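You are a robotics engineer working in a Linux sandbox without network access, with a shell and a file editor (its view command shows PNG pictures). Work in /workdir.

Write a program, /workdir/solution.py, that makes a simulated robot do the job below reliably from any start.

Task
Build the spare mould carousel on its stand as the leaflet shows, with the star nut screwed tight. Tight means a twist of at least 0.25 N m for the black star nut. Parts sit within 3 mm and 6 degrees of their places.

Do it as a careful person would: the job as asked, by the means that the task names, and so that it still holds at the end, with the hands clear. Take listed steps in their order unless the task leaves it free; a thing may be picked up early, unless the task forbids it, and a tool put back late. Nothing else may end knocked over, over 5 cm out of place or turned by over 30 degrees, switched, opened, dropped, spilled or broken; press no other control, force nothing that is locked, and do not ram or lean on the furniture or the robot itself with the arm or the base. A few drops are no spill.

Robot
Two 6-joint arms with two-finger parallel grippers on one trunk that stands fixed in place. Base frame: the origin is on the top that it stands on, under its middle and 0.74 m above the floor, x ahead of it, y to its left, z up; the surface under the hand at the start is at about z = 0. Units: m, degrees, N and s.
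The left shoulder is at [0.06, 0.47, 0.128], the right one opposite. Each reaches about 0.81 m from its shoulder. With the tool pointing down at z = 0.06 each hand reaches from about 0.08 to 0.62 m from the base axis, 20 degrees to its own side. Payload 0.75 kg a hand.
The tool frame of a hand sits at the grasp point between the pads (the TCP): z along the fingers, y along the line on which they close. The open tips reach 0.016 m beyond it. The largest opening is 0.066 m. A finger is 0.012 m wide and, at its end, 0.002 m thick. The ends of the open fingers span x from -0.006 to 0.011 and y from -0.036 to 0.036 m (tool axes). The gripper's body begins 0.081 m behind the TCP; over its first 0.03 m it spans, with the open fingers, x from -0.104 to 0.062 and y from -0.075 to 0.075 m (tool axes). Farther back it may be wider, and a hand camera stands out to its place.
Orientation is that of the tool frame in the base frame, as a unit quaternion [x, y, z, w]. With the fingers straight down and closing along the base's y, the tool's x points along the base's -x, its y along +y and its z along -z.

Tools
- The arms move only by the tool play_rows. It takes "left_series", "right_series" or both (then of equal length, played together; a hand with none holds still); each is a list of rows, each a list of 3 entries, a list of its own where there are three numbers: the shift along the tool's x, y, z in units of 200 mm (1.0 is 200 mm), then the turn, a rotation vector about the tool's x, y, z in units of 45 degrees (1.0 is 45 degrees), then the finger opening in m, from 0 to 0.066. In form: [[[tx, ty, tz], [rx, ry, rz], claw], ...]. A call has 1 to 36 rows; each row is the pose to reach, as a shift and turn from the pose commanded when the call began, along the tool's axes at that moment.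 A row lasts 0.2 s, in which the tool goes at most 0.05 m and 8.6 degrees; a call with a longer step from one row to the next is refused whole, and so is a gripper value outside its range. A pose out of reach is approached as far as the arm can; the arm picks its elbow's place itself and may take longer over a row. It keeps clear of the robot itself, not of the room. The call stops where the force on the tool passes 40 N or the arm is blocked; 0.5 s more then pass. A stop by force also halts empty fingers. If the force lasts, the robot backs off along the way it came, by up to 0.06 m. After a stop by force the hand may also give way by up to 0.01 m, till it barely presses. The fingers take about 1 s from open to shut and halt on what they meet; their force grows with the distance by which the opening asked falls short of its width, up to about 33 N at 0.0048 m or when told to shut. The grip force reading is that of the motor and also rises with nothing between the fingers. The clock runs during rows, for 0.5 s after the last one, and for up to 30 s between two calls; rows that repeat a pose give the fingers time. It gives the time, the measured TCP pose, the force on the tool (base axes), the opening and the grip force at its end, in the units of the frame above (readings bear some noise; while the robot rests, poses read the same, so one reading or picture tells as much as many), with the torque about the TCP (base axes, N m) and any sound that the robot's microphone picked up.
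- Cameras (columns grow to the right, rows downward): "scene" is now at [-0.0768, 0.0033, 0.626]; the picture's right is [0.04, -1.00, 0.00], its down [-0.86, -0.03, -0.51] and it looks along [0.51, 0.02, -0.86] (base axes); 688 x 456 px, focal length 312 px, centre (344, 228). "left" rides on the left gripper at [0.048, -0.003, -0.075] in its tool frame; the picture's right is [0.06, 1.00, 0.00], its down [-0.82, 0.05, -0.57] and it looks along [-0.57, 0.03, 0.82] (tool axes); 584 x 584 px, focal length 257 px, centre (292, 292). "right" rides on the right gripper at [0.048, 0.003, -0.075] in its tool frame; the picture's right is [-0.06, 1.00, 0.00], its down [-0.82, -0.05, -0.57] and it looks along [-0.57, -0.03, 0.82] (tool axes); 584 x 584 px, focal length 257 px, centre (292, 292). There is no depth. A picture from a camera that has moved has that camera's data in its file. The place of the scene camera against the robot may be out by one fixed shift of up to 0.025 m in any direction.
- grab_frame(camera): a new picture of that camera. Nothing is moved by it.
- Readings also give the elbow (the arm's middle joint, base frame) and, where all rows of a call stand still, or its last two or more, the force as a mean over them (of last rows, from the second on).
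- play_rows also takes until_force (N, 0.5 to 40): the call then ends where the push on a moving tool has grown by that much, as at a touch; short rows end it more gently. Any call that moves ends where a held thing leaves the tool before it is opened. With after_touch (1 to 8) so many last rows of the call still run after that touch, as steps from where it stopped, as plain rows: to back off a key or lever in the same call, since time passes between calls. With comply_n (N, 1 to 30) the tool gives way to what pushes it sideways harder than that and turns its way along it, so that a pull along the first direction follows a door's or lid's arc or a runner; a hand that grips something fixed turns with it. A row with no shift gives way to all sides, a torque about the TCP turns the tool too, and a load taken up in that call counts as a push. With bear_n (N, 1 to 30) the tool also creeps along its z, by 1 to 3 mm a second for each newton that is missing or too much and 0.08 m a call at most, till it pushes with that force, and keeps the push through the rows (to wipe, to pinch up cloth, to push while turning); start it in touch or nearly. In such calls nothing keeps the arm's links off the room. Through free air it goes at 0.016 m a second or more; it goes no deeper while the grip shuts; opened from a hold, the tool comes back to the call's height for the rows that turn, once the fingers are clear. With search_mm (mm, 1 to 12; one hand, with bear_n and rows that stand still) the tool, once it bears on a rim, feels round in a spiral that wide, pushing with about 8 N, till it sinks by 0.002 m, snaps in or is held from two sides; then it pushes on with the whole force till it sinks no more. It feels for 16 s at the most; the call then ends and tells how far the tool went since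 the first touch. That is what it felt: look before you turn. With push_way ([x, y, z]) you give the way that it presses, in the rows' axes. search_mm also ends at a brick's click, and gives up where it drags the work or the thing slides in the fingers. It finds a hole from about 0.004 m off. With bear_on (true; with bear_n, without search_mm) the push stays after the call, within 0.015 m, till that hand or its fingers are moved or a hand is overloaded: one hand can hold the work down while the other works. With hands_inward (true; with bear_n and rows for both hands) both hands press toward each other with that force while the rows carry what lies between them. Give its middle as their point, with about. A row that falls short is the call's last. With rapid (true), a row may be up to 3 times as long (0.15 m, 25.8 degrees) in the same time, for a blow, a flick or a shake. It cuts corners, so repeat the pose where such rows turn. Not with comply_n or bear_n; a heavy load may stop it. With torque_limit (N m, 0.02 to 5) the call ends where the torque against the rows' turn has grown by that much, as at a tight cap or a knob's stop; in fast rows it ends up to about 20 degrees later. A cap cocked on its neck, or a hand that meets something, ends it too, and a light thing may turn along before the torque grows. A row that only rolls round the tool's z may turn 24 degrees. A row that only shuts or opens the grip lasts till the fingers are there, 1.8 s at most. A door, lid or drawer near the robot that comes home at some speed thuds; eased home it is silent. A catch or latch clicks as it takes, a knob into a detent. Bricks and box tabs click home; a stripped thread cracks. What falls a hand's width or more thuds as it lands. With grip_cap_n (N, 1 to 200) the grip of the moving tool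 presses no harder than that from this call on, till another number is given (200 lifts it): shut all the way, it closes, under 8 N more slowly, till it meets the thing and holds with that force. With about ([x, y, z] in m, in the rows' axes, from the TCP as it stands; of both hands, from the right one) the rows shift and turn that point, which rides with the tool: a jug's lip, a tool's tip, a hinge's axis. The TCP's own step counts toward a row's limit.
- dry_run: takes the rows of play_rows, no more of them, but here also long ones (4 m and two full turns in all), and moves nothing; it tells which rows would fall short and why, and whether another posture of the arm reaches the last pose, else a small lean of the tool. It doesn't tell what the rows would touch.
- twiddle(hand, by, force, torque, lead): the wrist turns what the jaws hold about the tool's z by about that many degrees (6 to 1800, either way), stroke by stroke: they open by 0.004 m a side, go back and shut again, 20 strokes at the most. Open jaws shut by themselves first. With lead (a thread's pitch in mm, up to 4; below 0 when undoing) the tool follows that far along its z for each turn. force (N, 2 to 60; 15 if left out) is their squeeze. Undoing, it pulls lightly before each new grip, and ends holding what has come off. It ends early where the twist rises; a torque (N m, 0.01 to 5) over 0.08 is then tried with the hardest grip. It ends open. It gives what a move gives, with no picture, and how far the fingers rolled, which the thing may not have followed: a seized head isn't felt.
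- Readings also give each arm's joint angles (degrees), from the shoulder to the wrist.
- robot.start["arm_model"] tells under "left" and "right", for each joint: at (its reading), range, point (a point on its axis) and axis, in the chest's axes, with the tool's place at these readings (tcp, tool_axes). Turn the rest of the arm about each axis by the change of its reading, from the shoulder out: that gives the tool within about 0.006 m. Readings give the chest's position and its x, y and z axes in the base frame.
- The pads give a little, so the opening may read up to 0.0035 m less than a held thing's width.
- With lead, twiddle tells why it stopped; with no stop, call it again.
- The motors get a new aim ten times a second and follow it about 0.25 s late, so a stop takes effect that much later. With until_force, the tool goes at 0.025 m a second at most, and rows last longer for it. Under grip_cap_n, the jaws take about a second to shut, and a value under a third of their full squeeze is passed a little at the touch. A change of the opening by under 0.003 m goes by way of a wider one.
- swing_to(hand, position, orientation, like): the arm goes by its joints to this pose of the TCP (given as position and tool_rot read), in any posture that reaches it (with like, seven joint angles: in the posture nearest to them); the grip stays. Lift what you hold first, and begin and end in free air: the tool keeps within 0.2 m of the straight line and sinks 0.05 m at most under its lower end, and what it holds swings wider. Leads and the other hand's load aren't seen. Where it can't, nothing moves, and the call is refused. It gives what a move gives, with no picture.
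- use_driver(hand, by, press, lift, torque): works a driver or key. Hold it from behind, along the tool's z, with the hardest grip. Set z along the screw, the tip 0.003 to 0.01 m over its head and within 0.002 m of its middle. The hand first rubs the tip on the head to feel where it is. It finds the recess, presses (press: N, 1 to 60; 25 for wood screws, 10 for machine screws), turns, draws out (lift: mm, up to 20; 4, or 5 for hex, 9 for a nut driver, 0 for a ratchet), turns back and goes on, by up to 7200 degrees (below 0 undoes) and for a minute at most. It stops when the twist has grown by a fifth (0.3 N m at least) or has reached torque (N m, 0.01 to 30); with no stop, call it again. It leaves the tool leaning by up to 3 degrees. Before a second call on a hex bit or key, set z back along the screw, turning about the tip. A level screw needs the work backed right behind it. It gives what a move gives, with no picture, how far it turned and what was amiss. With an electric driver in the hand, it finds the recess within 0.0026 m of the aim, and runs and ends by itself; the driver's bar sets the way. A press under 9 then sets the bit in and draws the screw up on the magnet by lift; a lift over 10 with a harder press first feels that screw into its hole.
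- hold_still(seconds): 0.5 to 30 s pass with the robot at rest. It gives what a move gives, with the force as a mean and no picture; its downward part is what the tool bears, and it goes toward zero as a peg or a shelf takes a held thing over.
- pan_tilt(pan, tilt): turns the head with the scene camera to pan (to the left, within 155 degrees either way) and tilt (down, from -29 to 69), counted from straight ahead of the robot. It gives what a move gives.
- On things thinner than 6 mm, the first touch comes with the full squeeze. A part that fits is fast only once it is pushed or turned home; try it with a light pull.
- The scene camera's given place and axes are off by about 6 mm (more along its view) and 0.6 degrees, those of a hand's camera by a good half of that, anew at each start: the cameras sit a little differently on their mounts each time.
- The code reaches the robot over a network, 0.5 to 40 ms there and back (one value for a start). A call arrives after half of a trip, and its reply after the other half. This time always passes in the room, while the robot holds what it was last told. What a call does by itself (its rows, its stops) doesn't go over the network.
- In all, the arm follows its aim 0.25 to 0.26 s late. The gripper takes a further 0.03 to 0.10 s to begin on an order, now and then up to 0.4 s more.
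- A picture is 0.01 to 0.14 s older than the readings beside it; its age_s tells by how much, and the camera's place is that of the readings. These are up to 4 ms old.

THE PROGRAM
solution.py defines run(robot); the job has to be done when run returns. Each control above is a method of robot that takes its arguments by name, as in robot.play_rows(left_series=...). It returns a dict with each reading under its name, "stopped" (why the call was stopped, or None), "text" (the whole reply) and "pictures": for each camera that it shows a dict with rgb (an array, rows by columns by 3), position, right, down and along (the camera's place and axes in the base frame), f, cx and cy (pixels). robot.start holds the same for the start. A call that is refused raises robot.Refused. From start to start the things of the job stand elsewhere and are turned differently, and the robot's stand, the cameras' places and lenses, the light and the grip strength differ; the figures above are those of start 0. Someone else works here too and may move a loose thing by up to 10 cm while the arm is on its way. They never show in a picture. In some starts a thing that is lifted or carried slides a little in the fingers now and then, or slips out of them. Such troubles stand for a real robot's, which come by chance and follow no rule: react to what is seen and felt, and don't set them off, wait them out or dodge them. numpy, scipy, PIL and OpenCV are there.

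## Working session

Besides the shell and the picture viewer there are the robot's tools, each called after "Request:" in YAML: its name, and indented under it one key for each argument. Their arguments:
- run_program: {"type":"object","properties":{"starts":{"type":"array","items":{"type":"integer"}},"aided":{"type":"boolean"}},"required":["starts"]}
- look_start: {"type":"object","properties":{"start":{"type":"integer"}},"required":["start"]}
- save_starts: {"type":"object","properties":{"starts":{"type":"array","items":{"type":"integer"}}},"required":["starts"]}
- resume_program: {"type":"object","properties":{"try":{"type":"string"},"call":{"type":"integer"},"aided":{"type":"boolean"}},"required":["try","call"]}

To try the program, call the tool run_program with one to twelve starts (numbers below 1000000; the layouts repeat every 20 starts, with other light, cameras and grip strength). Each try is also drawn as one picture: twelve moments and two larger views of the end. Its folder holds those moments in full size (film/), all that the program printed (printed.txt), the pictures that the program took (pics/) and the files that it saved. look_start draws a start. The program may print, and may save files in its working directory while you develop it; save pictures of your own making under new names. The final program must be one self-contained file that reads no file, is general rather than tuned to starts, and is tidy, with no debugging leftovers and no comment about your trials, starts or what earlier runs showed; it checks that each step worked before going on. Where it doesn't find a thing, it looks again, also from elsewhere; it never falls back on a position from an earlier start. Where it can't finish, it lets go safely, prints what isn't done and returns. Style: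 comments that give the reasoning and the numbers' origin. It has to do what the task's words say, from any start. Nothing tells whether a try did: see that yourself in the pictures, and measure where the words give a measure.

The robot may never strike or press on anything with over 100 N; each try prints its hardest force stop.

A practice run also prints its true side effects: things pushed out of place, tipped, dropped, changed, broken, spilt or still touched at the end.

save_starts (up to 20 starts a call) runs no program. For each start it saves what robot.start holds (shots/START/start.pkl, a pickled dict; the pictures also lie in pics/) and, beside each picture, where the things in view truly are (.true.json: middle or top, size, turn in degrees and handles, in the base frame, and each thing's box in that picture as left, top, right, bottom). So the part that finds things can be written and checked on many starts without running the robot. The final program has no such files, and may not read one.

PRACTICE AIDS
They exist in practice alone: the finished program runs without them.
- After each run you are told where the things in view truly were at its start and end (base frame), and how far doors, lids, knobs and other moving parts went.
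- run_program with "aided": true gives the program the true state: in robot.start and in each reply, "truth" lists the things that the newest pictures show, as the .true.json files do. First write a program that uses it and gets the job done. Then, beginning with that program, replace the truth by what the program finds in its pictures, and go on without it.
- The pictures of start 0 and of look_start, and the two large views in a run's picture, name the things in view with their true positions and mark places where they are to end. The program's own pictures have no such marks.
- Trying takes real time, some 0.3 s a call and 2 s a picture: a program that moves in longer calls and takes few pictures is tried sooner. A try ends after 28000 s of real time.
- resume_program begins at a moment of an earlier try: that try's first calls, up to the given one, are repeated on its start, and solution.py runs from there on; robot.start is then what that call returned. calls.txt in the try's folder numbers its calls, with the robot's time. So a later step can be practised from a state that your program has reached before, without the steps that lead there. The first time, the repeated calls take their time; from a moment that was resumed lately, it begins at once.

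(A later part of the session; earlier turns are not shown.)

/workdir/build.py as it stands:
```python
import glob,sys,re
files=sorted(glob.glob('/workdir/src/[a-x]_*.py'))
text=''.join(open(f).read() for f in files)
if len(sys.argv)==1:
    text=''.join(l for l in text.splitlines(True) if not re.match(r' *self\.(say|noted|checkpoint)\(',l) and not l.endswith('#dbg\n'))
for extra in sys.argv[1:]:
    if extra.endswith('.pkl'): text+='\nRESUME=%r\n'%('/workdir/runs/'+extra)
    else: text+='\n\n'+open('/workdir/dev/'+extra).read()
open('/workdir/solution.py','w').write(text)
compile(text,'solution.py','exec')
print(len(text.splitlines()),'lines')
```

```bash
cd /workdir && cat src/e_world.py
```

```text
# ---------------------------------------------------------------------------------------------------------------------
# The map of the bench
# ---------------------------------------------------------------------------------------------------------------------

# How far a thing may be from its first guess: in tilt about x and y and in turn (degrees), then along x, y and z.
FLAT = (0.15, 0.15, 20, 0.05, 0.05, 0.3 * MM)    # it stands on the bench
PROPPED = (8, 8, 20, 0.05, 0.05, 5 * MM)         # it lies, and may lean on something
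FITTED = (1.5, 1.5, 20, 2 * MM, 2 * MM, 2 * MM)  # it was put into the carousel

BENCH = np.array([(-0.1, -0.68), (0.8, 0.68)])  # the corners of what the arms can reach
PARTS_AREA = np.array([(-0.06, -0.56), (0.72, 0.56)])  # the part of it between the arms' feet and the side leaflets


def weights(slack):
    return 1 / np.r_[np.radians(slack[:3]), slack[3:]]


class Thing:
    """A thing for as long as it stays in one place."""

    def __init__(self, shape, T, slack, expected):
        self.shape, self.slack, self.step = shape, slack, np.zeros(6)
        self.expected = expected     # there was a reason to think it here before it was seen
        self.sure = False            # a near picture has borne it out; a first sighting may be of a look-alike
        self.fixed = shape is STAND  # it cannot move, whatever a picture seems to show
        self.pivot = pose(at=carry(T, shape.middle[None])[0])
        self.local = inverse(self.pivot) @ T
        self.sightings = []
        self.doubts = 0  # pictures in a row that should have shown it and did not
        self.strays = 0  # pictures in a row that showed it a little elsewhere

    @property
    def T(self):
        return self.pivot @ nudge(self.step) @ self.local

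    @property
    def middle(self):
        return self.pivot[:3, 3] + self.step[3:]


class Clutter:
    """The heights of all that is not on the map by name. Space is free once a camera has looked through it."""
    CELL = 0.008
    LEVELS = np.array([0, 10, 20, 35, 50, 70, 100, 130, 170, 220, 290]) * MM  # the leaflets end below the last

    def __init__(self):
        x, y = (np.arange(a, b, self.CELL) for a, b in BENCH.T)
        self.points = lattice(x, y, self.LEVELS).reshape(len(x), len(y), -1, 3)
        self.free = np.zeros(self.points.shape[:3], bool)
        self.suspect = np.zeros(self.points.shape[:2], bool)
        self.field = None

    def carve(self, view, depths):
        """depths: how far the sight is clear at each pixel, 0 where it ends on something unknown."""
        local = carry(inverse(view.T), self.points.reshape(-1, 3)).reshape(self.points.shape)
        uv = view.pixels(local)
        seen = view.inside(uv) & (local[..., 2] > 0.05) & ~view.at(view.fingers, uv)
        clear = view.at(depths, uv)
        self.free |= seen & (local[..., 2] < clear)
        self.suspect |= (seen & (clear == 0))[..., 0]
        self.field = None

    def heights(self):
        """A column is free from its lowest free level on; two in a row must agree."""
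        free = self.free.copy()
        free[..., :-1] &= self.free[..., 1:]
        free[..., 0] |= ~self.suspect
        free[..., -1] = True
        heights = self.LEVELS[free.argmax(2)]
        # Only the leaflets overhang, and they are too thin to be found that way. Each faces the robot and leans back
        # at 60 degrees over a foot 0.19 m deep; ahead of the arms' feet, nothing else covers 0.16 x 0.1 m.
        feet = ndimage.binary_opening((heights > 0) & (self.points[..., 0, 0] > 0.25), np.ones((20, 12)))
        feet = ndimage.binary_dilation(feet, np.ones((3, 3))) & (heights > 0)
        return np.where(feet, np.minimum(np.cumsum(feet, 0) * self.CELL * np.sqrt(3), self.LEVELS[-1]), heights)

    def distance(self, points):
        if self.field is None:
            free = self.heights()[..., None] <= np.arange(0, 0.445, self.CELL)
            self.field = ndimage.distance_transform_edt(free, self.CELL)
        index = (points - np.r_[BENCH[0], 0]) / self.CELL
        return ndimage.map_coordinates(self.field, np.moveaxis(index, -1, 0), order=1, mode='nearest') - self.CELL / 2


class World:
    """Where the things are, and the calibration that makes all pictures of them agree."""
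    KIT = {STAND: 1, PLATE: 1, RACK: 1, BELL: 1, CUP: 5, RING: 1, NUT: 1, EJECTOR: 5}
    # How far the arms' errors may go: the joints' offsets and flex, and the mount once the fingers have placed it.
    ARM_SLACK = np.r_[[2.5] * 6, 1e-3, 0.1, 0.1, 0.4, 0.4, 1e-3, np.radians([0.25] * 3), [0.5 * MM] * 3]
    SCENE_SLACK = (0.7, 0.7, 0.7, 0.015, 0.015, 0.015)

    def __init__(self, arms):
        self.arms = arms
        self.things = []   # those that are there now
        self.history = []  # these and those that have been moved since; their sightings still calibrate
        self.clutter = Clutter()
        self.scene_step = np.zeros(6)  # the head stays put, so all its pictures are off alike

    def all(self, shape):
        return [t for t in self.things if t.shape is shape]

    def add(self, shape, T, slack, expected=True):
        self.things.append(Thing(shape, T, slack, expected))
        self.history.append(self.things[-1])
        return self.things[-1]

    def solids(self, without=()):
        return [(t.shape, t.T) for t in self.things if t not in without]

    def screens(self, view, shape, middle, without=(), extra=0.0):
        """The things that may stand between the camera and a thing there."""
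        ray = middle - view.T[:3, 3]
        found = []
        for other, T in self.solids(without) + view.held:
            to = carry(T, other.middle[None])[0] - view.T[:3, 3]
            share = np.clip(to @ ray / (ray @ ray), 0, 1)
            if length(to - share * ray) < other.reach + share * (shape.reach + extra):
                found.append((other, T))
        return found

    # -- calibration

    def adjust(self):
        """Least squares over the arms' errors, each picture's own error and the things' poses."""
        marks = [t for t in self.history if t.sightings]
        pairs = [(k, s) for k, t in enumerate(marks) for s in t.sightings]
        if not pairs:
            return
        sightings, mark_of = [s for _, s in pairs], np.array([k for k, _ in pairs])
        views = list({s.view: 0 for s in sightings})
        view_of = np.array([views.index(s.view) for s in sightings])
        arm_of = np.array([self.arms.index(v.arm) if v.arm else 0 for v in views])
        step_ids = np.array([k + 1 if v.arm else 0 for k, v in enumerate(views)])
        first_view, first_mark = 36, 36 + 6 * (len(views) + 1)
        x = np.concatenate([a.errors for a in self.arms] + [self.scene_step] + [each.step for each in views + marks])
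        prior = np.concatenate([1 / self.ARM_SLACK] * 2 + [weights(self.SCENE_SLACK)]
                               + [weights((0.12,) * 3 + (0.6 * MM,) * 3) / (1 + 6 * v.load) for v in views]
                               + [weights(t.slack) for t in marks]) ** 2
        columns = np.hstack([18 * arm_of[view_of, None] + np.arange(18),
                             first_view + 6 * step_ids[view_of, None] + np.arange(6),
                             first_mark + 6 * mark_of[:, None] + np.arange(6)])
        seen, roots = np.array([s.seen for s in sightings]), np.array([s.root for s in sightings])
        pivots, places = np.array([t.pivot for t in marks]), np.array([t.local for t in marks])
        riders = [(arm, [k for k, v in enumerate(views) if v.arm is arm]) for arm in self.arms]

        def misses(x):
            cameras = np.array([v.given for v in views])
            for k, (arm, own) in enumerate(riders):
                arm.errors = x[18 * k:18 * k + 18]
                if own:
                    joints = arm.true(np.array([views[i].joints for i in own]), [views[i].load for i in own])
                    cameras[own] = arm.forward(joints) @ arm.mount
            cameras = cameras @ nudge(x[first_view:first_mark].reshape(-1, 6)[step_ids])
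            mapped = inverse(pivots @ nudge(x[first_mark:].reshape(-1, 6)) @ places)
            return (roots @ step_of(mapped[mark_of] @ cameras[view_of] @ seen)[..., None])[..., 0]

        def slopes(x, miss):
            """Each sighting depends on 30 unknowns, so all those of one kind can be probed at once."""
            found = np.zeros((len(sightings), 6, 30))
            for k in range(30):
                probe = x.copy()
                probe[columns[:, k]] += 1e-6
                found[..., k] = (misses(probe) - miss) / 1e-6
            return sparse.csr_matrix((found.ravel(), np.repeat(columns, 6, 0).ravel(), 30 * np.arange(miss.size + 1)),
                                     (miss.size, len(x)))

        for round_ in range(6):
            miss = misses(x)
            if round_ % 3 == 0:
                slope = slopes(x, miss)
            trust = np.repeat(1 / (1 + (miss ** 2).sum(1) / 16), 6)  # a sighting 4 sigma off counts half
            normal = (slope.T @ sparse.diags(trust) @ slope).toarray() + np.diag(prior)
            x = x - np.linalg.solve(normal, slope.T @ (trust * miss.ravel()) + prior * x)
        for s, miss in zip(sightings, misses(x)):
            s.miss = length(miss)
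        steps = x[first_view:first_mark].reshape(-1, 6)
        self.scene_step = steps[0]
        for view, k in zip(views, step_ids):
            view.step = steps[k]
            view.place()
        for thing, step in zip(marks, x[first_mark:].reshape(-1, 6)):
            thing.step = step

    def align(self, view):
        """Turn a camera whose arm is not calibrated yet till the things' colours fall on the picture's."""
        skins = [view.skin(t.shape, t.T) for t in self.things]
        skins = [(carry(inverse(view.T), p)[::1 + len(p) // 40], c[::1 + len(p) // 40])
                 for p, c in skins if len(p) > 10]
        best = np.zeros(3)
        for reach, pitch in ((7.5, 1.5), (1.5, 0.3)):
            turns = best + np.radians(lattice(*[span(reach, pitch)] * 3))
            poses = inverse(nudge(np.c_[turns, np.zeros_like(turns)]))
            score = sum(view.colour_match(view.pixels(carry(poses, p)), c) for p, c in skins) - 5 * length(turns) ** 2
            best = turns[score.argmax()]
        view.step = np.r_[best, 0, 0, 0]
        view.place()

    # -- seeing

    def track(self, view, thing, without=(), reach=0.009):
        """Look for a thing about where the map has it. None if too little of it is in sight to tell."""
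        local = carry(inverse(view.T), thing.middle[None])
        if local[0, 2] < 0.02 or not view.inside(view.pixels(local), -thing.shape.reach / local[0, 2] * view.f)[0]:
            return None
        others = self.screens(view, thing.shape, thing.middle, [thing, *without], reach)
        pitch = max(2 * length(local[0]) / view.f, reach / 8)
        shifts = lattice(span(reach, pitch), span(reach, pitch), [0])
        score, T = best_shift(view, thing.shape, thing.T, shifts, others)
        sighting = fit(view, thing.shape, T, others, slack=tuple(np.hypot(thing.slack, (2, 2, 0, 0, 0, 0.006))))
        if not sighting or sighting.shown < 0.25:
            return None
        if thing.slack is PROPPED and sighting.edges < 0.7 and sighting.range < 0.32 and sighting.shown > 0.6:
            # Seen end on, a lean one way looks much like the opposite one. So a pose in doubt is sought anew, and
            # the more the new one differs, the better it has to fit.
            fresh = self.fit_anyhow(view, thing.shape, carry(thing.T, thing.shape.mark[2][None])[0], thing)
            if fresh and fresh.merit > sighting.merit + 0.1 + angle(fresh.T[:3, 2], thing.T[:3, 2]) / 400:
                return fresh
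        return sighting

    def try_seat(self, view, shape, T):
        """A part that slips over its seat may well fall into it, and one that is half hidden there may be mistaken for
        lying askew. So it is sought in this vacant seat if it is missing, or if it seems to lie on it."""
        mark = shape.mark[2][None]
        rivals = [t for t in self.all(shape) if length(carry(t.T, mark) - carry(T, mark)) < shape.mark[1] + 0.01]
        if rivals or self.lacking(view, shape):
            least = max([1.05] + [s.merit + 0.05 for s in (self.track(view, t) for t in rivals) if s])
            sighting = self.track(view, Thing(shape, T, FITTED, True), rivals)
            if sighting and sighting.good and sighting.merit > least and sighting.range < 0.35 and sighting.shown > 0.4:
                self.things = [t for t in self.things if t not in rivals]
                self.add(shape, T, FITTED)

    def vanished(self, view, thing):
        """Whether the picture shows the bench where the thing should be."""
        points, _ = view.skin(thing.shape, thing.T, self.screens(view, thing.shape, thing.middle, [thing]))
        bare = view.at(view.colour['bench'], view.project(points))
        return len(points) > 0.15 * len(thing.shape.skin) and bare.mean() > 0.5

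    def cover(self, view, grow):
        return view.cover(self.solids() + view.held, grow)

    def lacking(self, view, shape):
        """Whether there is more to find. A doubtful thing from an earlier picture does not end the search."""
        counted = [t for t in self.all(shape) if t.sure or t.expected or t.sightings and t.sightings[0].view is view]
        return len(counted) + sum(s is shape for s, _ in view.held) < self.KIT[shape]

    def seeds(self, view, shape, known):
        """Rays to patches of the shape's colour that lie on the bench and that no known thing accounts for."""
        colour, radius, mark = shape.mark
        eye = view.T[:3, 3]
        z = carry(shape.rests[0][0], mark[None])[0, 2]
        x, y = (np.arange(a, b, 0.004) for a, b in PARTS_AREA.T)
        local = carry(inverse(view.T), lattice(x, y, [z]))
        uv = view.pixels(local)
        patch = view.at(view.colour[colour] & ~known & ~view.fingers, uv) & view.inside(uv) & (local[:, 2] > 0.03)
        patch &= length(local) < 2 * (eye[2] - z)  # seen from under 30 degrees, things are too much alike
        size = max(3, int(1.6 * radius / 0.004))
        share = ndimage.gaussian_filter(patch.reshape(len(x), len(y)).astype(np.float32), size / 3, mode='constant')
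        found, ground = [], view.colour['bench'] | known | view.fingers
        for i, j in zip(*np.nonzero((share == ndimage.maximum_filter(share, size)) & (share > 0.15))):
            # A drawing on a leaflet has no bench round it.
            if view.at(ground, view.project(circle(1.3 * radius + 0.01, 24) + [x[i], y[j], 0])).mean() > 0.4:
                found.append((share[i, j], np.array([x[i], y[j], z]) - eye))
        return [ray for _, ray in sorted(found, key=lambda f: -f[0])[:12]]

    def identify(self, view, shape, ray):
        """The best sighting of the shape in any of its ways to lie, with its patch of colour on this ray."""
        eye, reach = view.T[:3, 3], 0.008 + 0.15 * shape.reach
        pitch = max(1.5 * length(ray) / view.f, reach / 6)
        shifts, coarse = (lattice(span(reach, p), span(reach, p), [0]) for p in (pitch, reach / 2))
        others = self.screens(view, shape, eye + ray, extra=shape.reach)
        fits = []
        for rests in shape.rests:
            marks = carry(rests, shape.mark[2][None])[:, 0]
            starts = pose(at=(eye + ray * (marks[:, 2:] - eye[2]) / ray[2] - marks) * [1, 1, 0]) @ rests
            uv = view.project(carry(starts, shape.skin[::2])[:, None] + coarse[:, None])
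            rough = view.colour_match(uv, shape.colours[::2]).max(1)
            if rough.max() > 0.4:
                fits.append(best_fit(view, shape, starts[np.argsort(-rough)[:10]], shifts, others, 2,
                                     slack=(5, 5, 10, 0.02, 0.02, 0.01)))
        return max((s for s in fits if s and s.shown > 0.45), key=lambda s: s.merit, default=None)

    def detect(self, view, shape):
        """Put the things of this shape on the map that the picture shows for the first time."""
        known = self.cover(view, 2) > 0
        for ray in self.seeds(view, shape, known):
            if not self.lacking(view, shape):
                break
            if view.at(known, view.project(view.T[None, :3, 3] + ray))[0]:
                continue
            sighting = self.identify(view, shape, ray)
            if sighting and self.convincing(sighting, known):
                self.enter(sighting)
                known = self.cover(view, 2) > 0

    @staticmethod
    def mimicked(sighting):
        """Whether what looks like an ejector is the other kit's bush. Its model fits no true one better than 0.75."""
        if sighting.shape is not EJECTOR:
            return False
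        view, eye = sighting.view, sighting.view.T[:3, 3]
        ray = carry(sighting.T, EJECTOR.mark[2][None])[0] - eye
        foot = pose(at=(eye + ray * (BUSH.height - eye[2]) / ray[2]) * [1, 1, 0])
        aside = span(0.012, 1.5 * MM)
        bush = best_fit(view, BUSH, [foot], lattice(aside, aside, [0]), view.held, slack=(3, 3, 3, 0.02, 0.02, 4 * MM))
        return bush is not None and bush.edges > 0.88 and bush.colours > 0.8 and bush.shown > 0.4

    def convincing(self, sighting, known):
        """A true part is all there is in its place: just outside its outline the bench shows, or a known thing.
        One that fits very well may also lie against something."""
        view = sighting.view
        inner, outer = (view.cover([(sighting.shape, sighting.T)], grow) > 0 for grow in (2, 5))
        band = outer & ~inner & ~known & ~view.fingers
        needed = np.interp(sighting.merit, [1.15, 1.3], [0.7, 0.3])
        return (sighting.edges > 0.6 and sighting.colours > 0.65 and sighting.shown > 0.45
                and (band & view.colour['bench']).sum() >= needed * band.sum() - 10 and not self.mimicked(sighting))

    def detect_fallen(self, view, shape):
        """A fallen part may lie any way up and on anything. It is sought wherever its colour is unexplained."""
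        colour, radius, _ = shape.mark
        eye = view.T[:3, 3]
        covered = [t for t in self.things if t.fixed and t.shape is RING]
        alike = [(s, T) for s, T in self.solids(covered) + view.held if colour in (s.mark[0], *s.colours)]
        patch = ndimage.binary_opening(view.colour[colour] & ~view.fingers & (view.cover(alike, 2) == 0), iterations=2)
        labels, _ = ndimage.label(patch)
        areas = np.bincount(labels.ravel())[1:]
        fits = []
        for label in np.argsort(-areas)[:12]:
            middle = np.array(ndimage.center_of_mass(labels == label + 1))[::-1]
            ray = view.T[:3, :3] @ np.r_[(middle - view.centre) / view.f, 1]
            for height in np.arange(0.015, 0.15, 0.03):
                spot = eye + ray * (height - eye[2]) / min(ray[2], -0.4)
                filled = areas[label] / np.pi / (radius * view.f / length(spot - eye)) ** 2
                if 0.15 < filled < 3 and ray[2] < -0.4 and (spot[:2] == np.clip(spot[:2], *PARTS_AREA)).all():
                    fits.append(self.fit_anyhow(view, shape, spot))
        known = self.cover(view, 2) > 0
        best = max((s for s in fits if s and self.convincing(s, known)), key=lambda s: s.merit, default=None)
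        if best:
            self.enter(best)

    def gap(self, shape, poses, itself=None):
        """How far a part at each pose is from resting on something; below 0 it is sunk in the bench or in a thing."""
        hull = carry(poses, shape.hull[::2])
        gaps, middle = hull[..., 2], hull.reshape(-1, 3).mean(0)
        for other, T in self.solids([itself]):
            if other.distance(carry(inverse(T), middle[None]))[0] < 2.5 * shape.reach:
                gaps = np.minimum(gaps, other.distance(carry(inverse(T), hull)))
        return gaps.min(-1)

    def fit_anyhow(self, view, shape, spot, itself=None):
        """The best sighting of a part that rests any way up, with its patch of colour about at this spot."""
        k = np.arange(160)  # a spiral of axes over the sphere, about 16 degrees apart
        turns = turn('z', 137.5 * k) @ turn('y', np.degrees(np.arccos(1 - k / 79.5)))
        if shape is PLATE:  # too wide and heavy to turn over
            turns = turns[:12]
        if shape.period:
            turns = (turns[:, None] @ turn('z', np.arange(0, shape.period, 15))).reshape(-1, 4, 4)
        starts = pose(at=spot) @ turns @ pose(at=-shape.mark[2])
        starts = starts[abs(self.gap(shape, starts, itself)) < 0.016]
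        if not len(starts):
            return None
        aside = span(0.4, 0.08) * shape.mark[1]
        shifts, others = lattice(aside, aside, [0]) @ view.T[:3, :3].T, self.screens(view, shape, spot, [itself])
        uv = view.project(carry(starts, shape.skin[::2])[:, None] + shifts[::3, None])
        rough = view.colour_match(uv, shape.colours[::2]).max(1)
        if rough.max() < (0.35 if itself else 0.55):
            return None
        return best_fit(view, shape, starts[np.argsort(-rough)[:40]], shifts, others, 5,
                        allowed=lambda T: -6 * MM < self.gap(shape, T, itself) < 0.01,
                        slack=(12, 12, 12, 0.02, 0.02, 0.02), reaches=(8, 5, 3.5, 2.5, 2, 2))

    def enter(self, sighting, expected=False):
        """A new thing. If it stands flat, the bench fixes its height and tilt."""
        shape, T = sighting.shape, sighting.T
        flat = aligned(T, UP * np.sign(T[2, 2]))
        flat[2, 3] = shape.height * (T[2, 2] < 0)
        down = abs(T[2, 3] - flat[2, 3]) < 0.004 + 0.04 * sighting.range
        if down and shape is not EJECTOR and angle(T[:3, 2], flat[:3, 2]) < 6:
            thing = self.add(shape, flat, FLAT, expected)
        else:
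            thing = self.add(shape, T, PROPPED, expected)
        thing.sightings.append(sighting)
        return thing

    def carve(self, view):
        bench = cv2.morphologyEx(view.colour['bench'].astype(np.uint8), cv2.MORPH_CLOSE, np.ones((2, 2)))
        bench = cv2.erode(bench, np.ones((3, 3)))
        self.clutter.carve(view, np.where(bench > 0, 9, self.cover(view, 4)))

    def observe(self, view, wanted=None, thorough=False):
        """Bring the map and the calibration up to date with a picture. Returns the things' sightings in it.

        wanted: a thing that has to show in this picture, if it is still there
        thorough: also look for parts that do not lie on the bench in one of their usual ways
        """
        if not view.arm:
            view.step = self.scene_step
            view.place()
        for thing in list(self.things):
            sighting = self.track(view, thing)
            if sighting and not (thing.sure or thing.expected) and self.mimicked(sighting):
                self.things.remove(thing)
            elif sighting and sighting.good:
                thing.doubts, thing.sure = 0, thing.sure or sighting.range < 0.42
                # The sharpest sightings are kept, and the newest.
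                thing.sightings.sort(key=lambda s: s.range * (s.view.arm is not None))
                thing.sightings[9:] = [sighting]
            elif thing is wanted:
                self.things.remove(thing)
            elif sighting and not thing.fixed:
                thing.doubts += sighting.shown > 0.6 and sighting.range < 0.4
                if self.vanished(view, thing) or thing.doubts > np.clip(len(thing.sightings) - 1, thing.expected, 2):
                    self.things.remove(thing)
        self.adjust()
        count = len(self.history)
        for thing, sighting in self.seen_in(view).items():
            clear = thing is wanted or sighting.edges > 0.7 and sighting.range < 0.32
            thing.strays = thing.strays + clear if sighting.miss > 6 else 0
            if sighting.miss > 6 and clear and not thing.fixed and thing.shape is not RACK:
                thing.sightings.remove(sighting)
                thing.sure = False
                # It has been nudged, or was mistaken. A part in its seat seldom moves, so that takes two pictures.
                if thing.strays > (thing.slack is FITTED and thing is not wanted):
                    self.things.remove(thing)
                    self.enter(sighting, expected=True)
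        for shape in self.KIT:
            if self.lacking(view, shape):
                self.detect(view, shape)
            if thorough and shape in MASS and self.lacking(view, shape):
                self.detect_fallen(view, shape)
        if len(self.history) > count:
            self.adjust()
        return self.seen_in(view)

    def seen_in(self, view):
        return {t: t.sightings[-1] for t in self.things if t.sightings and t.sightings[-1].view is view}
```

```bash
cd /workdir && python3 build.py && awk 'length>120' solution.py; cat dev/dbg.py; cat src/a_head.py
```

```text
2089 lines
import pickle,time,traceback,sys,gzip
K=np.r_[[57.3]*3,[1e3]*3]
np.set_printoptions(precision=2,suppress=True,linewidth=220,legacy='1.25')
class Spy:
    def __init__(s,robot): s._r=robot; s.start=robot.start; s.Refused=robot.Refused; s.n=0; s.truth=None; s.t=0; s.calls=[]
    def __getattr__(s,name):
        f=getattr(s._r,name)
        def g(**k):
            s.n+=1
            try: r=f(**k)
            except s.Refused as e: say('   REFUSED',name,str(e)[:300]); raise
            s.truth=r.get('truth') or s.truth; s.t=r.get('time_s',s.t)
            s.calls.append((name,k,{a:b for a,b in r.items() if a!='pictures'}))
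            rest=' / '.join(l for l in r['text'].split('\n') if l.strip() and not l.startswith(('left_','right_','chest','head','time_s')))
            if name not in('play_rows','grab_frame','swing_to','hold_still','pan_tilt') or r.get('stopped') or 'sound' in r.get('text','') or 'microphone' in rest or any(o in k for o in('bear_n','torque_limit')):
                say('   >>',name,{a:b for a,b in k.items() if 'series' not in a},r.get('stopped'),'|',rest[:600])
            return r
        return g
LOG=open('log.txt','w'); SPY=[None]
def say(*w): print('%3d'%SPY[0].n,*[('%.4g'%x if isinstance(x,(float,np.floating)) else x) for x in w],file=LOG,flush=True)
def _say(self,*w): say(*w)
Job.say=_say
def _noted(self,view,seen):
    im=view.rgb[:,:,::-1].copy(); w=self.world
    for sh,T,col,ot in [(t.shape,t.T,(255,0,255) if t in seen else (0,0,255),w.screens(view,t.shape,t.middle,[t])) for t in w.things]+[(s,T,(255,255,0),()) for s,T in view.held]:
        if carry(inverse(view.T)@T,sh.middle[None])[0,2]<.02: continue
        for u in view.outline(sh,T,ot,pitch=5)[1]: cv2.circle(im,tuple((u*16).astype(int).tolist()),10,col,-1,cv2.LINE_AA,4)
    cv2.imwrite('o%03d.jpg'%SPY[0].n,im,[1,90])
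    pickle.dump(dict(T=view.T,f=view.f,bench=view.bench,tool=view.tool,opening=view.opening,held=[(s.name,T) for s,T in view.held],things=[(t.shape.name,t.T,t in seen) for t in w.things],truth=SPY[0].truth,name=view.arm.name if view.arm else 'scene',mount=view.arm.mount if view.arm else None),open('v%03d.pkl'%SPY[0].n,'wb'))
    say('  look',view.arm.name if view.arm else 'scene','step',view.step*K,' '.join('%s%d/%.0f'%(t.shape.name.split()[-1][:2],s.edges*10,s.miss) for t,s in seen.items() if s.range<.3),'| map',len(w.things))
Job.noted=_noted
def _names(): return {id(v):k for k,v in globals().items() if isinstance(v,(Shape,Bar)) or (isinstance(v,type) and v.__module__==Job.__module__)}
def save(job,tag=''):
    names=_names(); c=job.world.clutter
    class P(pickle.Pickler):
        def persistent_id(s,o):
            if o is job.robot: return '@robot'
            if o is c.points: return '@points'
            if o is c.field and o is not None: return '@none'
            return names.get(id(o))
    with gzip.open('s%03d%s.pkl'%(SPY[0].n,tag),'wb',1) as f: P(f).dump(job)
def load(path,robot):
    class U(pickle.Unpickler):
        def persistent_load(s,k): return robot if k=='@robot' else Clutter().points if k=='@points' else None if k=='@none' else globals()[k]
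    return U(gzip.open(path,'rb')).load()
def _checkpoint(self,tag=''): save(self,tag)
Job.checkpoint=_checkpoint
RESUME=None; EXPERIMENT=None
def run(robot):
    SPY[0]=spy=Spy(robot); t=time.process_time()
    if RESUME: job=load(RESUME,spy); spy.n=int(RESUME.split('/')[-1][1:4])
    else: job=Job(spy)
    try:
        if EXPERIMENT: EXPERIMENT(job)
        else: job.build()
    except Exception: say(traceback.format_exc()); print('EXC',traceback.format_exc()[-200:])
    for a in job.arms: say(a.errors[:12],a.bias,a.friction)
    say('cpu',time.process_time()-t,'time',spy.t)
    pickle.dump(spy.calls,open('calls.pkl','wb'))
def _missed(self,miss):
    if miss>.005: say('   MISS',self.name,miss*1e3,'load',self.load)
Arm.missed=_missed
"""Build the mould carousel on its stand, in the order of the leaflet.

    thrust ring on the post -> index plate on the post, one small hole on the red pin -> five cup moulds in the
    plate -> five ejectors in the cups, stem down -> clamp bell on the post -> star nut, screwed tight

The arms are soft and their readings are off by millimetres and degrees, so the work is led by the hand cameras:
  * Every part is a body of revolution of known size. Its outline is fitted to the edges in a picture.
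  * The same sightings calibrate the arms' joints and the cameras' mounts.
  * Grasps and ways are searched for reach and clearance among the parts and whatever else stands on the bench.
  * Each part is measured again in the fingers before it is set, and looked at after it is let go.

Units are m, degrees and N, unless a name or a comment says mm. Poses are 4 x 4 matrices in the robot's base frame.
"""
from collections import namedtuple

import cv2
import numpy as np
from scipy import ndimage, sparse
from scipy.spatial.transform import Rotation

MM = 1e-3
UP = np.array([0.0, 0.0, 1.0])


class Trouble(Exception):
    """A step did not work out; the caller may try it another way."""


# ---------------------------------------------------------------------------------------------------------------------
# Poses
# ---------------------------------------------------------------------------------------------------------------------

def pose(rot=None, at=None):
    """A pose, or a stack of poses, from rotation matrices and places."""
    rot = np.eye(3) if rot is None else np.asarray(rot, float)
    at = np.zeros(3) if at is None else np.asarray(at, float)
    out = np.zeros(np.broadcast_shapes(rot.shape[:-2], at.shape[:-1]) + (4, 4))
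    out[..., :3, :3], out[..., :3, 3], out[..., 3, 3] = rot, at, 1
    return out


def shift(x=0.0, y=0.0, z=0.0):
    return pose(at=np.stack(np.broadcast_arrays(x, y, z), -1))


def turn(axis, degrees):
    """The turn about 'x', 'y' or 'z' as a pose, or a stack of them."""
    a = np.radians(degrees)
    k = 'xyz'.index(axis)
    i, j = (k + 1) % 3, (k + 2) % 3
    out = np.zeros(np.shape(a) + (4, 4))
    out[..., k, k] = out[..., 3, 3] = 1
    out[..., i, i] = out[..., j, j] = np.cos(a)
    out[..., j, i], out[..., i, j] = np.sin(a), -np.sin(a)
    return out


def inverse(T):
    back = np.swapaxes(T[..., :3, :3], -1, -2)
    return pose(back, -(back @ T[..., :3, 3:])[..., 0])


def pointing(yaw=0.0, pitch=0.0):
    """The tool's turn with the fingers down, tipped by pitch towards the heading yaw; its camera looks that way too."""
    return turn('z', yaw) @ turn('y', 180 - np.asarray(pitch))


def carry(T, points):
    """The points (n x 3) as a pose, or each of a stack of poses, places them."""
    return points @ np.swapaxes(T[..., :3, :3], -1, -2) + T[..., None, :3, 3]


def nudge(step):
    """The pose of a small step: a rotation vector (radians), then a shift."""
    return pose(Rotation.from_rotvec(step[..., :3]).as_matrix(), step[..., 3:])


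def step_of(T):
    return np.concatenate([Rotation.from_matrix(T[..., :3, :3]).as_rotvec(), T[..., :3, 3]], -1)


def length(v):
    return np.linalg.norm(v, axis=-1)


def angle(a, b):
    return np.degrees(np.arctan2(length(np.cross(a, b)), np.sum(a * b, -1)))


def heading(v):
    return np.degrees(np.arctan2(v[..., 1], v[..., 0]))


def wrap(degrees, period=360):
    return (degrees + period / 2) % period - period / 2


def circle(radius, count, z=0.0, first=0.0):
    a = np.radians(first + 360 * np.arange(count) / count)
    return np.stack([radius * np.cos(a), radius * np.sin(a), np.full(count, z)], 1)


def lattice(*axes):
    return np.stack(np.meshgrid(*axes, indexing='ij'), -1).reshape(-1, len(axes))


def span(reach, step):
    """Even steps from -reach to reach, with 0 among them."""
    n = int(round(reach / step))
    return np.arange(-n, n + 1) * step


def aligned(T, axis):
    """The pose turned the shortest way till its z lies along the axis."""
    across = np.cross(T[:3, 2], axis)
    rot = Rotation.from_rotvec(across / max(length(across), 1e-12) * np.radians(angle(T[:3, 2], axis)))
    return pose(rot.as_matrix() @ T[:3, :3], T[:3, 3])
```

```bash
cd /workdir && grep -n "sinks\|MISS\|held\|PLAN\|TROUBLE" runs/023_*147*/log.txt | sed -n 1,110p | cut -c1-170
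```

```text
6: 17    MISS right 5.566 load 0
12: 29 PLAN ejector [0.37 0.   0.01] right tilt 65 cost 4.209 [ 0.26 -0.24  0.  ]
17: 41 held (0.86, 0.78, array([ 0.16,  0.27, -0.04, -2.04,  0.19,  0.91]))
19: 43 sinks -0.5 [-1.15 -1.22  0.96]
23: 49 PLAN star nut [0.35 0.16 0.01] left tilt 0 cost 0.4916 [0.36 0.24 0.  ]
28: 56    >> play_rows {} stopped in row 9 (left hand): the held thing left the tool; the commanded pose is now the measured one | left joints allow a turn about the tool
29: 56 TROUBLE the star nut has slipped out of the fingers
33: 62 PLAN star nut [0.35 0.17 0.01] left tilt 0 cost 0.5791 [0.44 0.2  0.  ]
38: 72 held (0.9, 0.82, array([-0.31,  0.76,  3.04, -1.95, -0.15, -3.85]))
40: 74 sinks -0.5 [-0.14 -1.04  0.58]
43: 77 PLAN thrust ring [0.35 0.37 0.01] left tilt 12 cost 2.485 final
48: 85 held (0.95, 0.91, array([-0.42,  1.81,  0.11, -0.54, -0.02, -3.96]))
50: 89 sinks 58.8 [ 0.27  0.4  61.66]
51: 90 sinks -1 [ 0.32 -0.6   1.64]
54: 93 PLAN index plate [0.16 0.22 0.02] left tilt 0 cost 0.2465 final
59:105 held (0.98, 0.98, array([-0.3 ,  0.17,  0.05, -0.17, -0.03, -0.06]))
61:108 sinks 48.8 [-0.05 -0.14 46.41]
62:110 sinks 3.8 [ 0.15 -0.14  6.03]
63:111 sinks -1 [-0.16 -0.05  1.82]
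66:114 PLAN cup mould [0.13 0.01 0.02] left tilt 15 cost 0.2565 final
71:122 held (0.98, 0.95, array([-0.01,  0.07,  0.01, -0.36, -0.42,  0.82]))
73:127 sinks -1 [-0.09  0.59  0.09]
76:130 PLAN cup mould [ 0.2  -0.16  0.02] left tilt 30 cost 0.5377 final
81:140 held (0.96, 0.96, array([ 0.19,  0.03,  0.01, -0.07,  0.5 ,  0.44]))
83:145 sinks -1 [-0.45  0.6   0.72]
86:148 PLAN cup mould [ 0.05 -0.22  0.02] right tilt 0 cost 0.6384 final
91:157    MISS right 5.279 load 0.06
92:158 held (0.97, 0.97, array([-0.12, -0.17, -0.  ,  0.03,  0.01, -0.57]))
94:159    MISS right 5.64 load 0.06
95:163 sinks -1 [0.3  0.31 2.37]
96:164 sinks -1 [0.19 0.23 2.17]
99:167 PLAN cup mould [ 0.2  -0.38  0.02] right tilt -15 cost 0.8881 final
104:177 held (0.98, 0.95, array([ 0.21,  0.  ,  0.05,  0.19,  0.29, -0.36]))
106:183 sinks -1 [0.   0.36 0.04]
109:186 PLAN cup mould [ 0.61 -0.21  0.02] right tilt 30 cost 4.594 final
114:196    MISS right 6.402 load 0.06
115:197 held (0.97, 0.96, array([ 0.57, -1.65, -0.27,  0.4 ,  0.55, -5.57]))
117:199 held (0.98, 0.96, array([ 0.01,  0.05, -0.  ,  0.  , -0.02, -0.1 ]))
119:200    MISS right 7.376 load 0.06
120:205 sinks -1 [0.99 1.9  7.73]
121:207 held (0.97, 0.97, array([-1.02,  3.03,  0.13, -2.88, -0.94, -5.4 ]))
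123:212 sinks -1 [1.34 1.78 5.79]
124:214 held (0.97, 0.96, array([-0.08,  0.4 , -0.01, -0.26, -0.06, -0.01]))
126:219 sinks -1 [2.3  3.97 7.19]
127:221 held (0.97, 0.96, array([ 0.02, -0.  , -0.  ,  0.03,  0.01, -0.04]))
129:228 sinks -1 [1.1  2.26 6.34]
130:229    MISS right 7.247 load 0.06
131:231 held (0.97, 0.97, array([-0.35,  1.02,  0.02, -0.79, -0.29,  0.08]))
133:236    MISS right 5.086 load 0.06
134:238 sinks -1 [0.27 0.48 4.1 ]
135:240 held (0.97, 0.96, array([-0.19,  0.65,  0.  , -0.48, -0.14,  0.03]))
137:247 sinks -1 [-0.07 -0.96  3.9 ]
138:248    MISS right 5.206 load 0.06
139:250 held (0.98, 0.96, array([ 0.01, -0.  , -0.01,  0.02,  0.02, -0.02]))
141:255 sinks -1 [1.64 1.43 5.43]
142:256 TROUBLE the cup mould does not go in
143:258 held (0.98, 0.93, array([-0.28,  1.05, -0.  , -0.82, -0.22,  0.06]))
145:260 sinks -0.5 [-0.27 -1.01  0.41]
148:263 PLAN cup mould [0.14 0.12 0.02] left tilt 15 cost 0.6305 final
149:264    MISS right 6.349 load 0
154:272 held (0.98, 0.96, array([ 0.03, -0.1 , -0.01, -0.03, -0.1 ,  0.14]))
156:275 sinks -1 [ 0.52 -0.39 -0.3 ]
159:278 PLAN ejector [ 0.28 -0.22  0.01] right tilt 55 cost 3.226 final
164:287    MISS right 5.088 load 0.08
165:288 held (0.95, 0.49, array([ 0.27, -1.75,  0.  ,  1.09,  0.48,  0.1 ]))
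167:295 sinks 42 [ 0.31 -0.31 45.19]
168:296 sinks 37 [ 0.29 -0.37 37.91]
172:302 PLAN ejector [ 0.34 -0.19  0.01] right tilt 45 cost 3.08 final
177:314 held (0.97, 0.69, array([ 0.55, -0.05, -0.16, -0.71,  0.81,  0.22]))
179:319 sinks 42 [ 0.9   0.08 46.22]
180:321 held (0.97, 0.66, array([ 0.  ,  0.26,  0.01, -0.5 ,  0.06,  0.05]))
182:326 sinks 42 [-0.09 -0.36 46.09]
183:328 held (0.97, 0.69, array([ 0.24,  1.38, -0.  , -1.2 ,  0.17, -0.04]))
185:335 sinks 42 [ 2.23  6.06 50.53]
186:337 held (0.98, 0.66, array([ 0.02,  0.28,  0.  , -0.32,  0.04,  0.03]))
188:342 sinks 42 [-1.36 -0.34 45.13]
189:343 sinks 37 [ 0.25 -1.05 37.25]
192:346 PLAN ejector [ 0.29 -0.11  0.01] right tilt 55 cost 3.123 final
197:355 held (0.93, 0.34, array([-0.06, -0.57,  0.04, -0.57, -0.1 , -0.17]))
199:359 sinks 42 [ 0.66 -0.46 41.47]
200:360 sinks 37 [-0.54  0.02 34.38]
201:362    MISS right 5.122 load 0
205:366 PLAN ejector [ 0.09 -0.11  0.01] left tilt 65 cost 4.281 final
210:377 held (0.91, 0.31, array([ 2.47, -1.62, -0.53,  0.6 ,  2.65,  1.07]))
212:378    MISS left 6.144 load 0.08
213:384 sinks 42 [ 0.29 -0.32 43.81]
214:385 sinks 37 [ 0.44 -0.5  38.97]
218:390 PLAN ejector [ 0.57 -0.38  0.01] right tilt 90 cost 6.082 [ 0.29 -0.2   0.  ]
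219:392    MISS right 5.248 load 0
224:403 held (0.88, 0.67, array([-0.98,  1.22,  0.01, -1.18, -0.91, -0.52]))
226:405 sinks -0.5 [ 1.03 -2.66  0.42]
229:408 PLAN ejector [ 0.32 -0.2   0.01] right tilt 45 cost 2.983 final
234:416 held (0.95, 0.71, array([ 0.6 , -1.23,  0.04,  1.19,  0.93,  0.74]))
236:423 sinks 42 [ 0.27 -0.41 40.86]
237:424 sinks 37 [-0.8  -0.07 36.29]
241:429 PLAN clamp bell [ 0.44 -0.15  0.02] right tilt 30 cost 1.931 final
246:439 held (0.95, 0.91, array([ 0.58,  0.03, -0.06, -0.48, -0.69,  0.62]))
248:443    MISS right 5.173 load 0.08
249:446 sinks 25 [ 0.7  -1.25 24.5 ]
250:452 sinks -1 [ 0.16  1.29 13.4 ]
251:454 held (0.96, 0.9, array([-3.56,  1.02, -0.01, -0.72, -2.73,  0.51]))
253:459 sinks -1 [-0.47 -0.08  1.38]
256:462 PLAN star nut [0.44 0.2  0.01] left tilt 0 cost 0.5259 final
261:475 held (0.93, 0.93, array([ 0.03, -0.07, -0.01, -0.04, -0.41, -0.2 ]))
263:478 sinks 10.2 [-0.5  -0.01  9.89]
264:479 sinks 5 [-0.38 -0.41  9.88]
```

```bash
cd /workdir && python3 build.py dbg.py
```

```text
2173 lines
```

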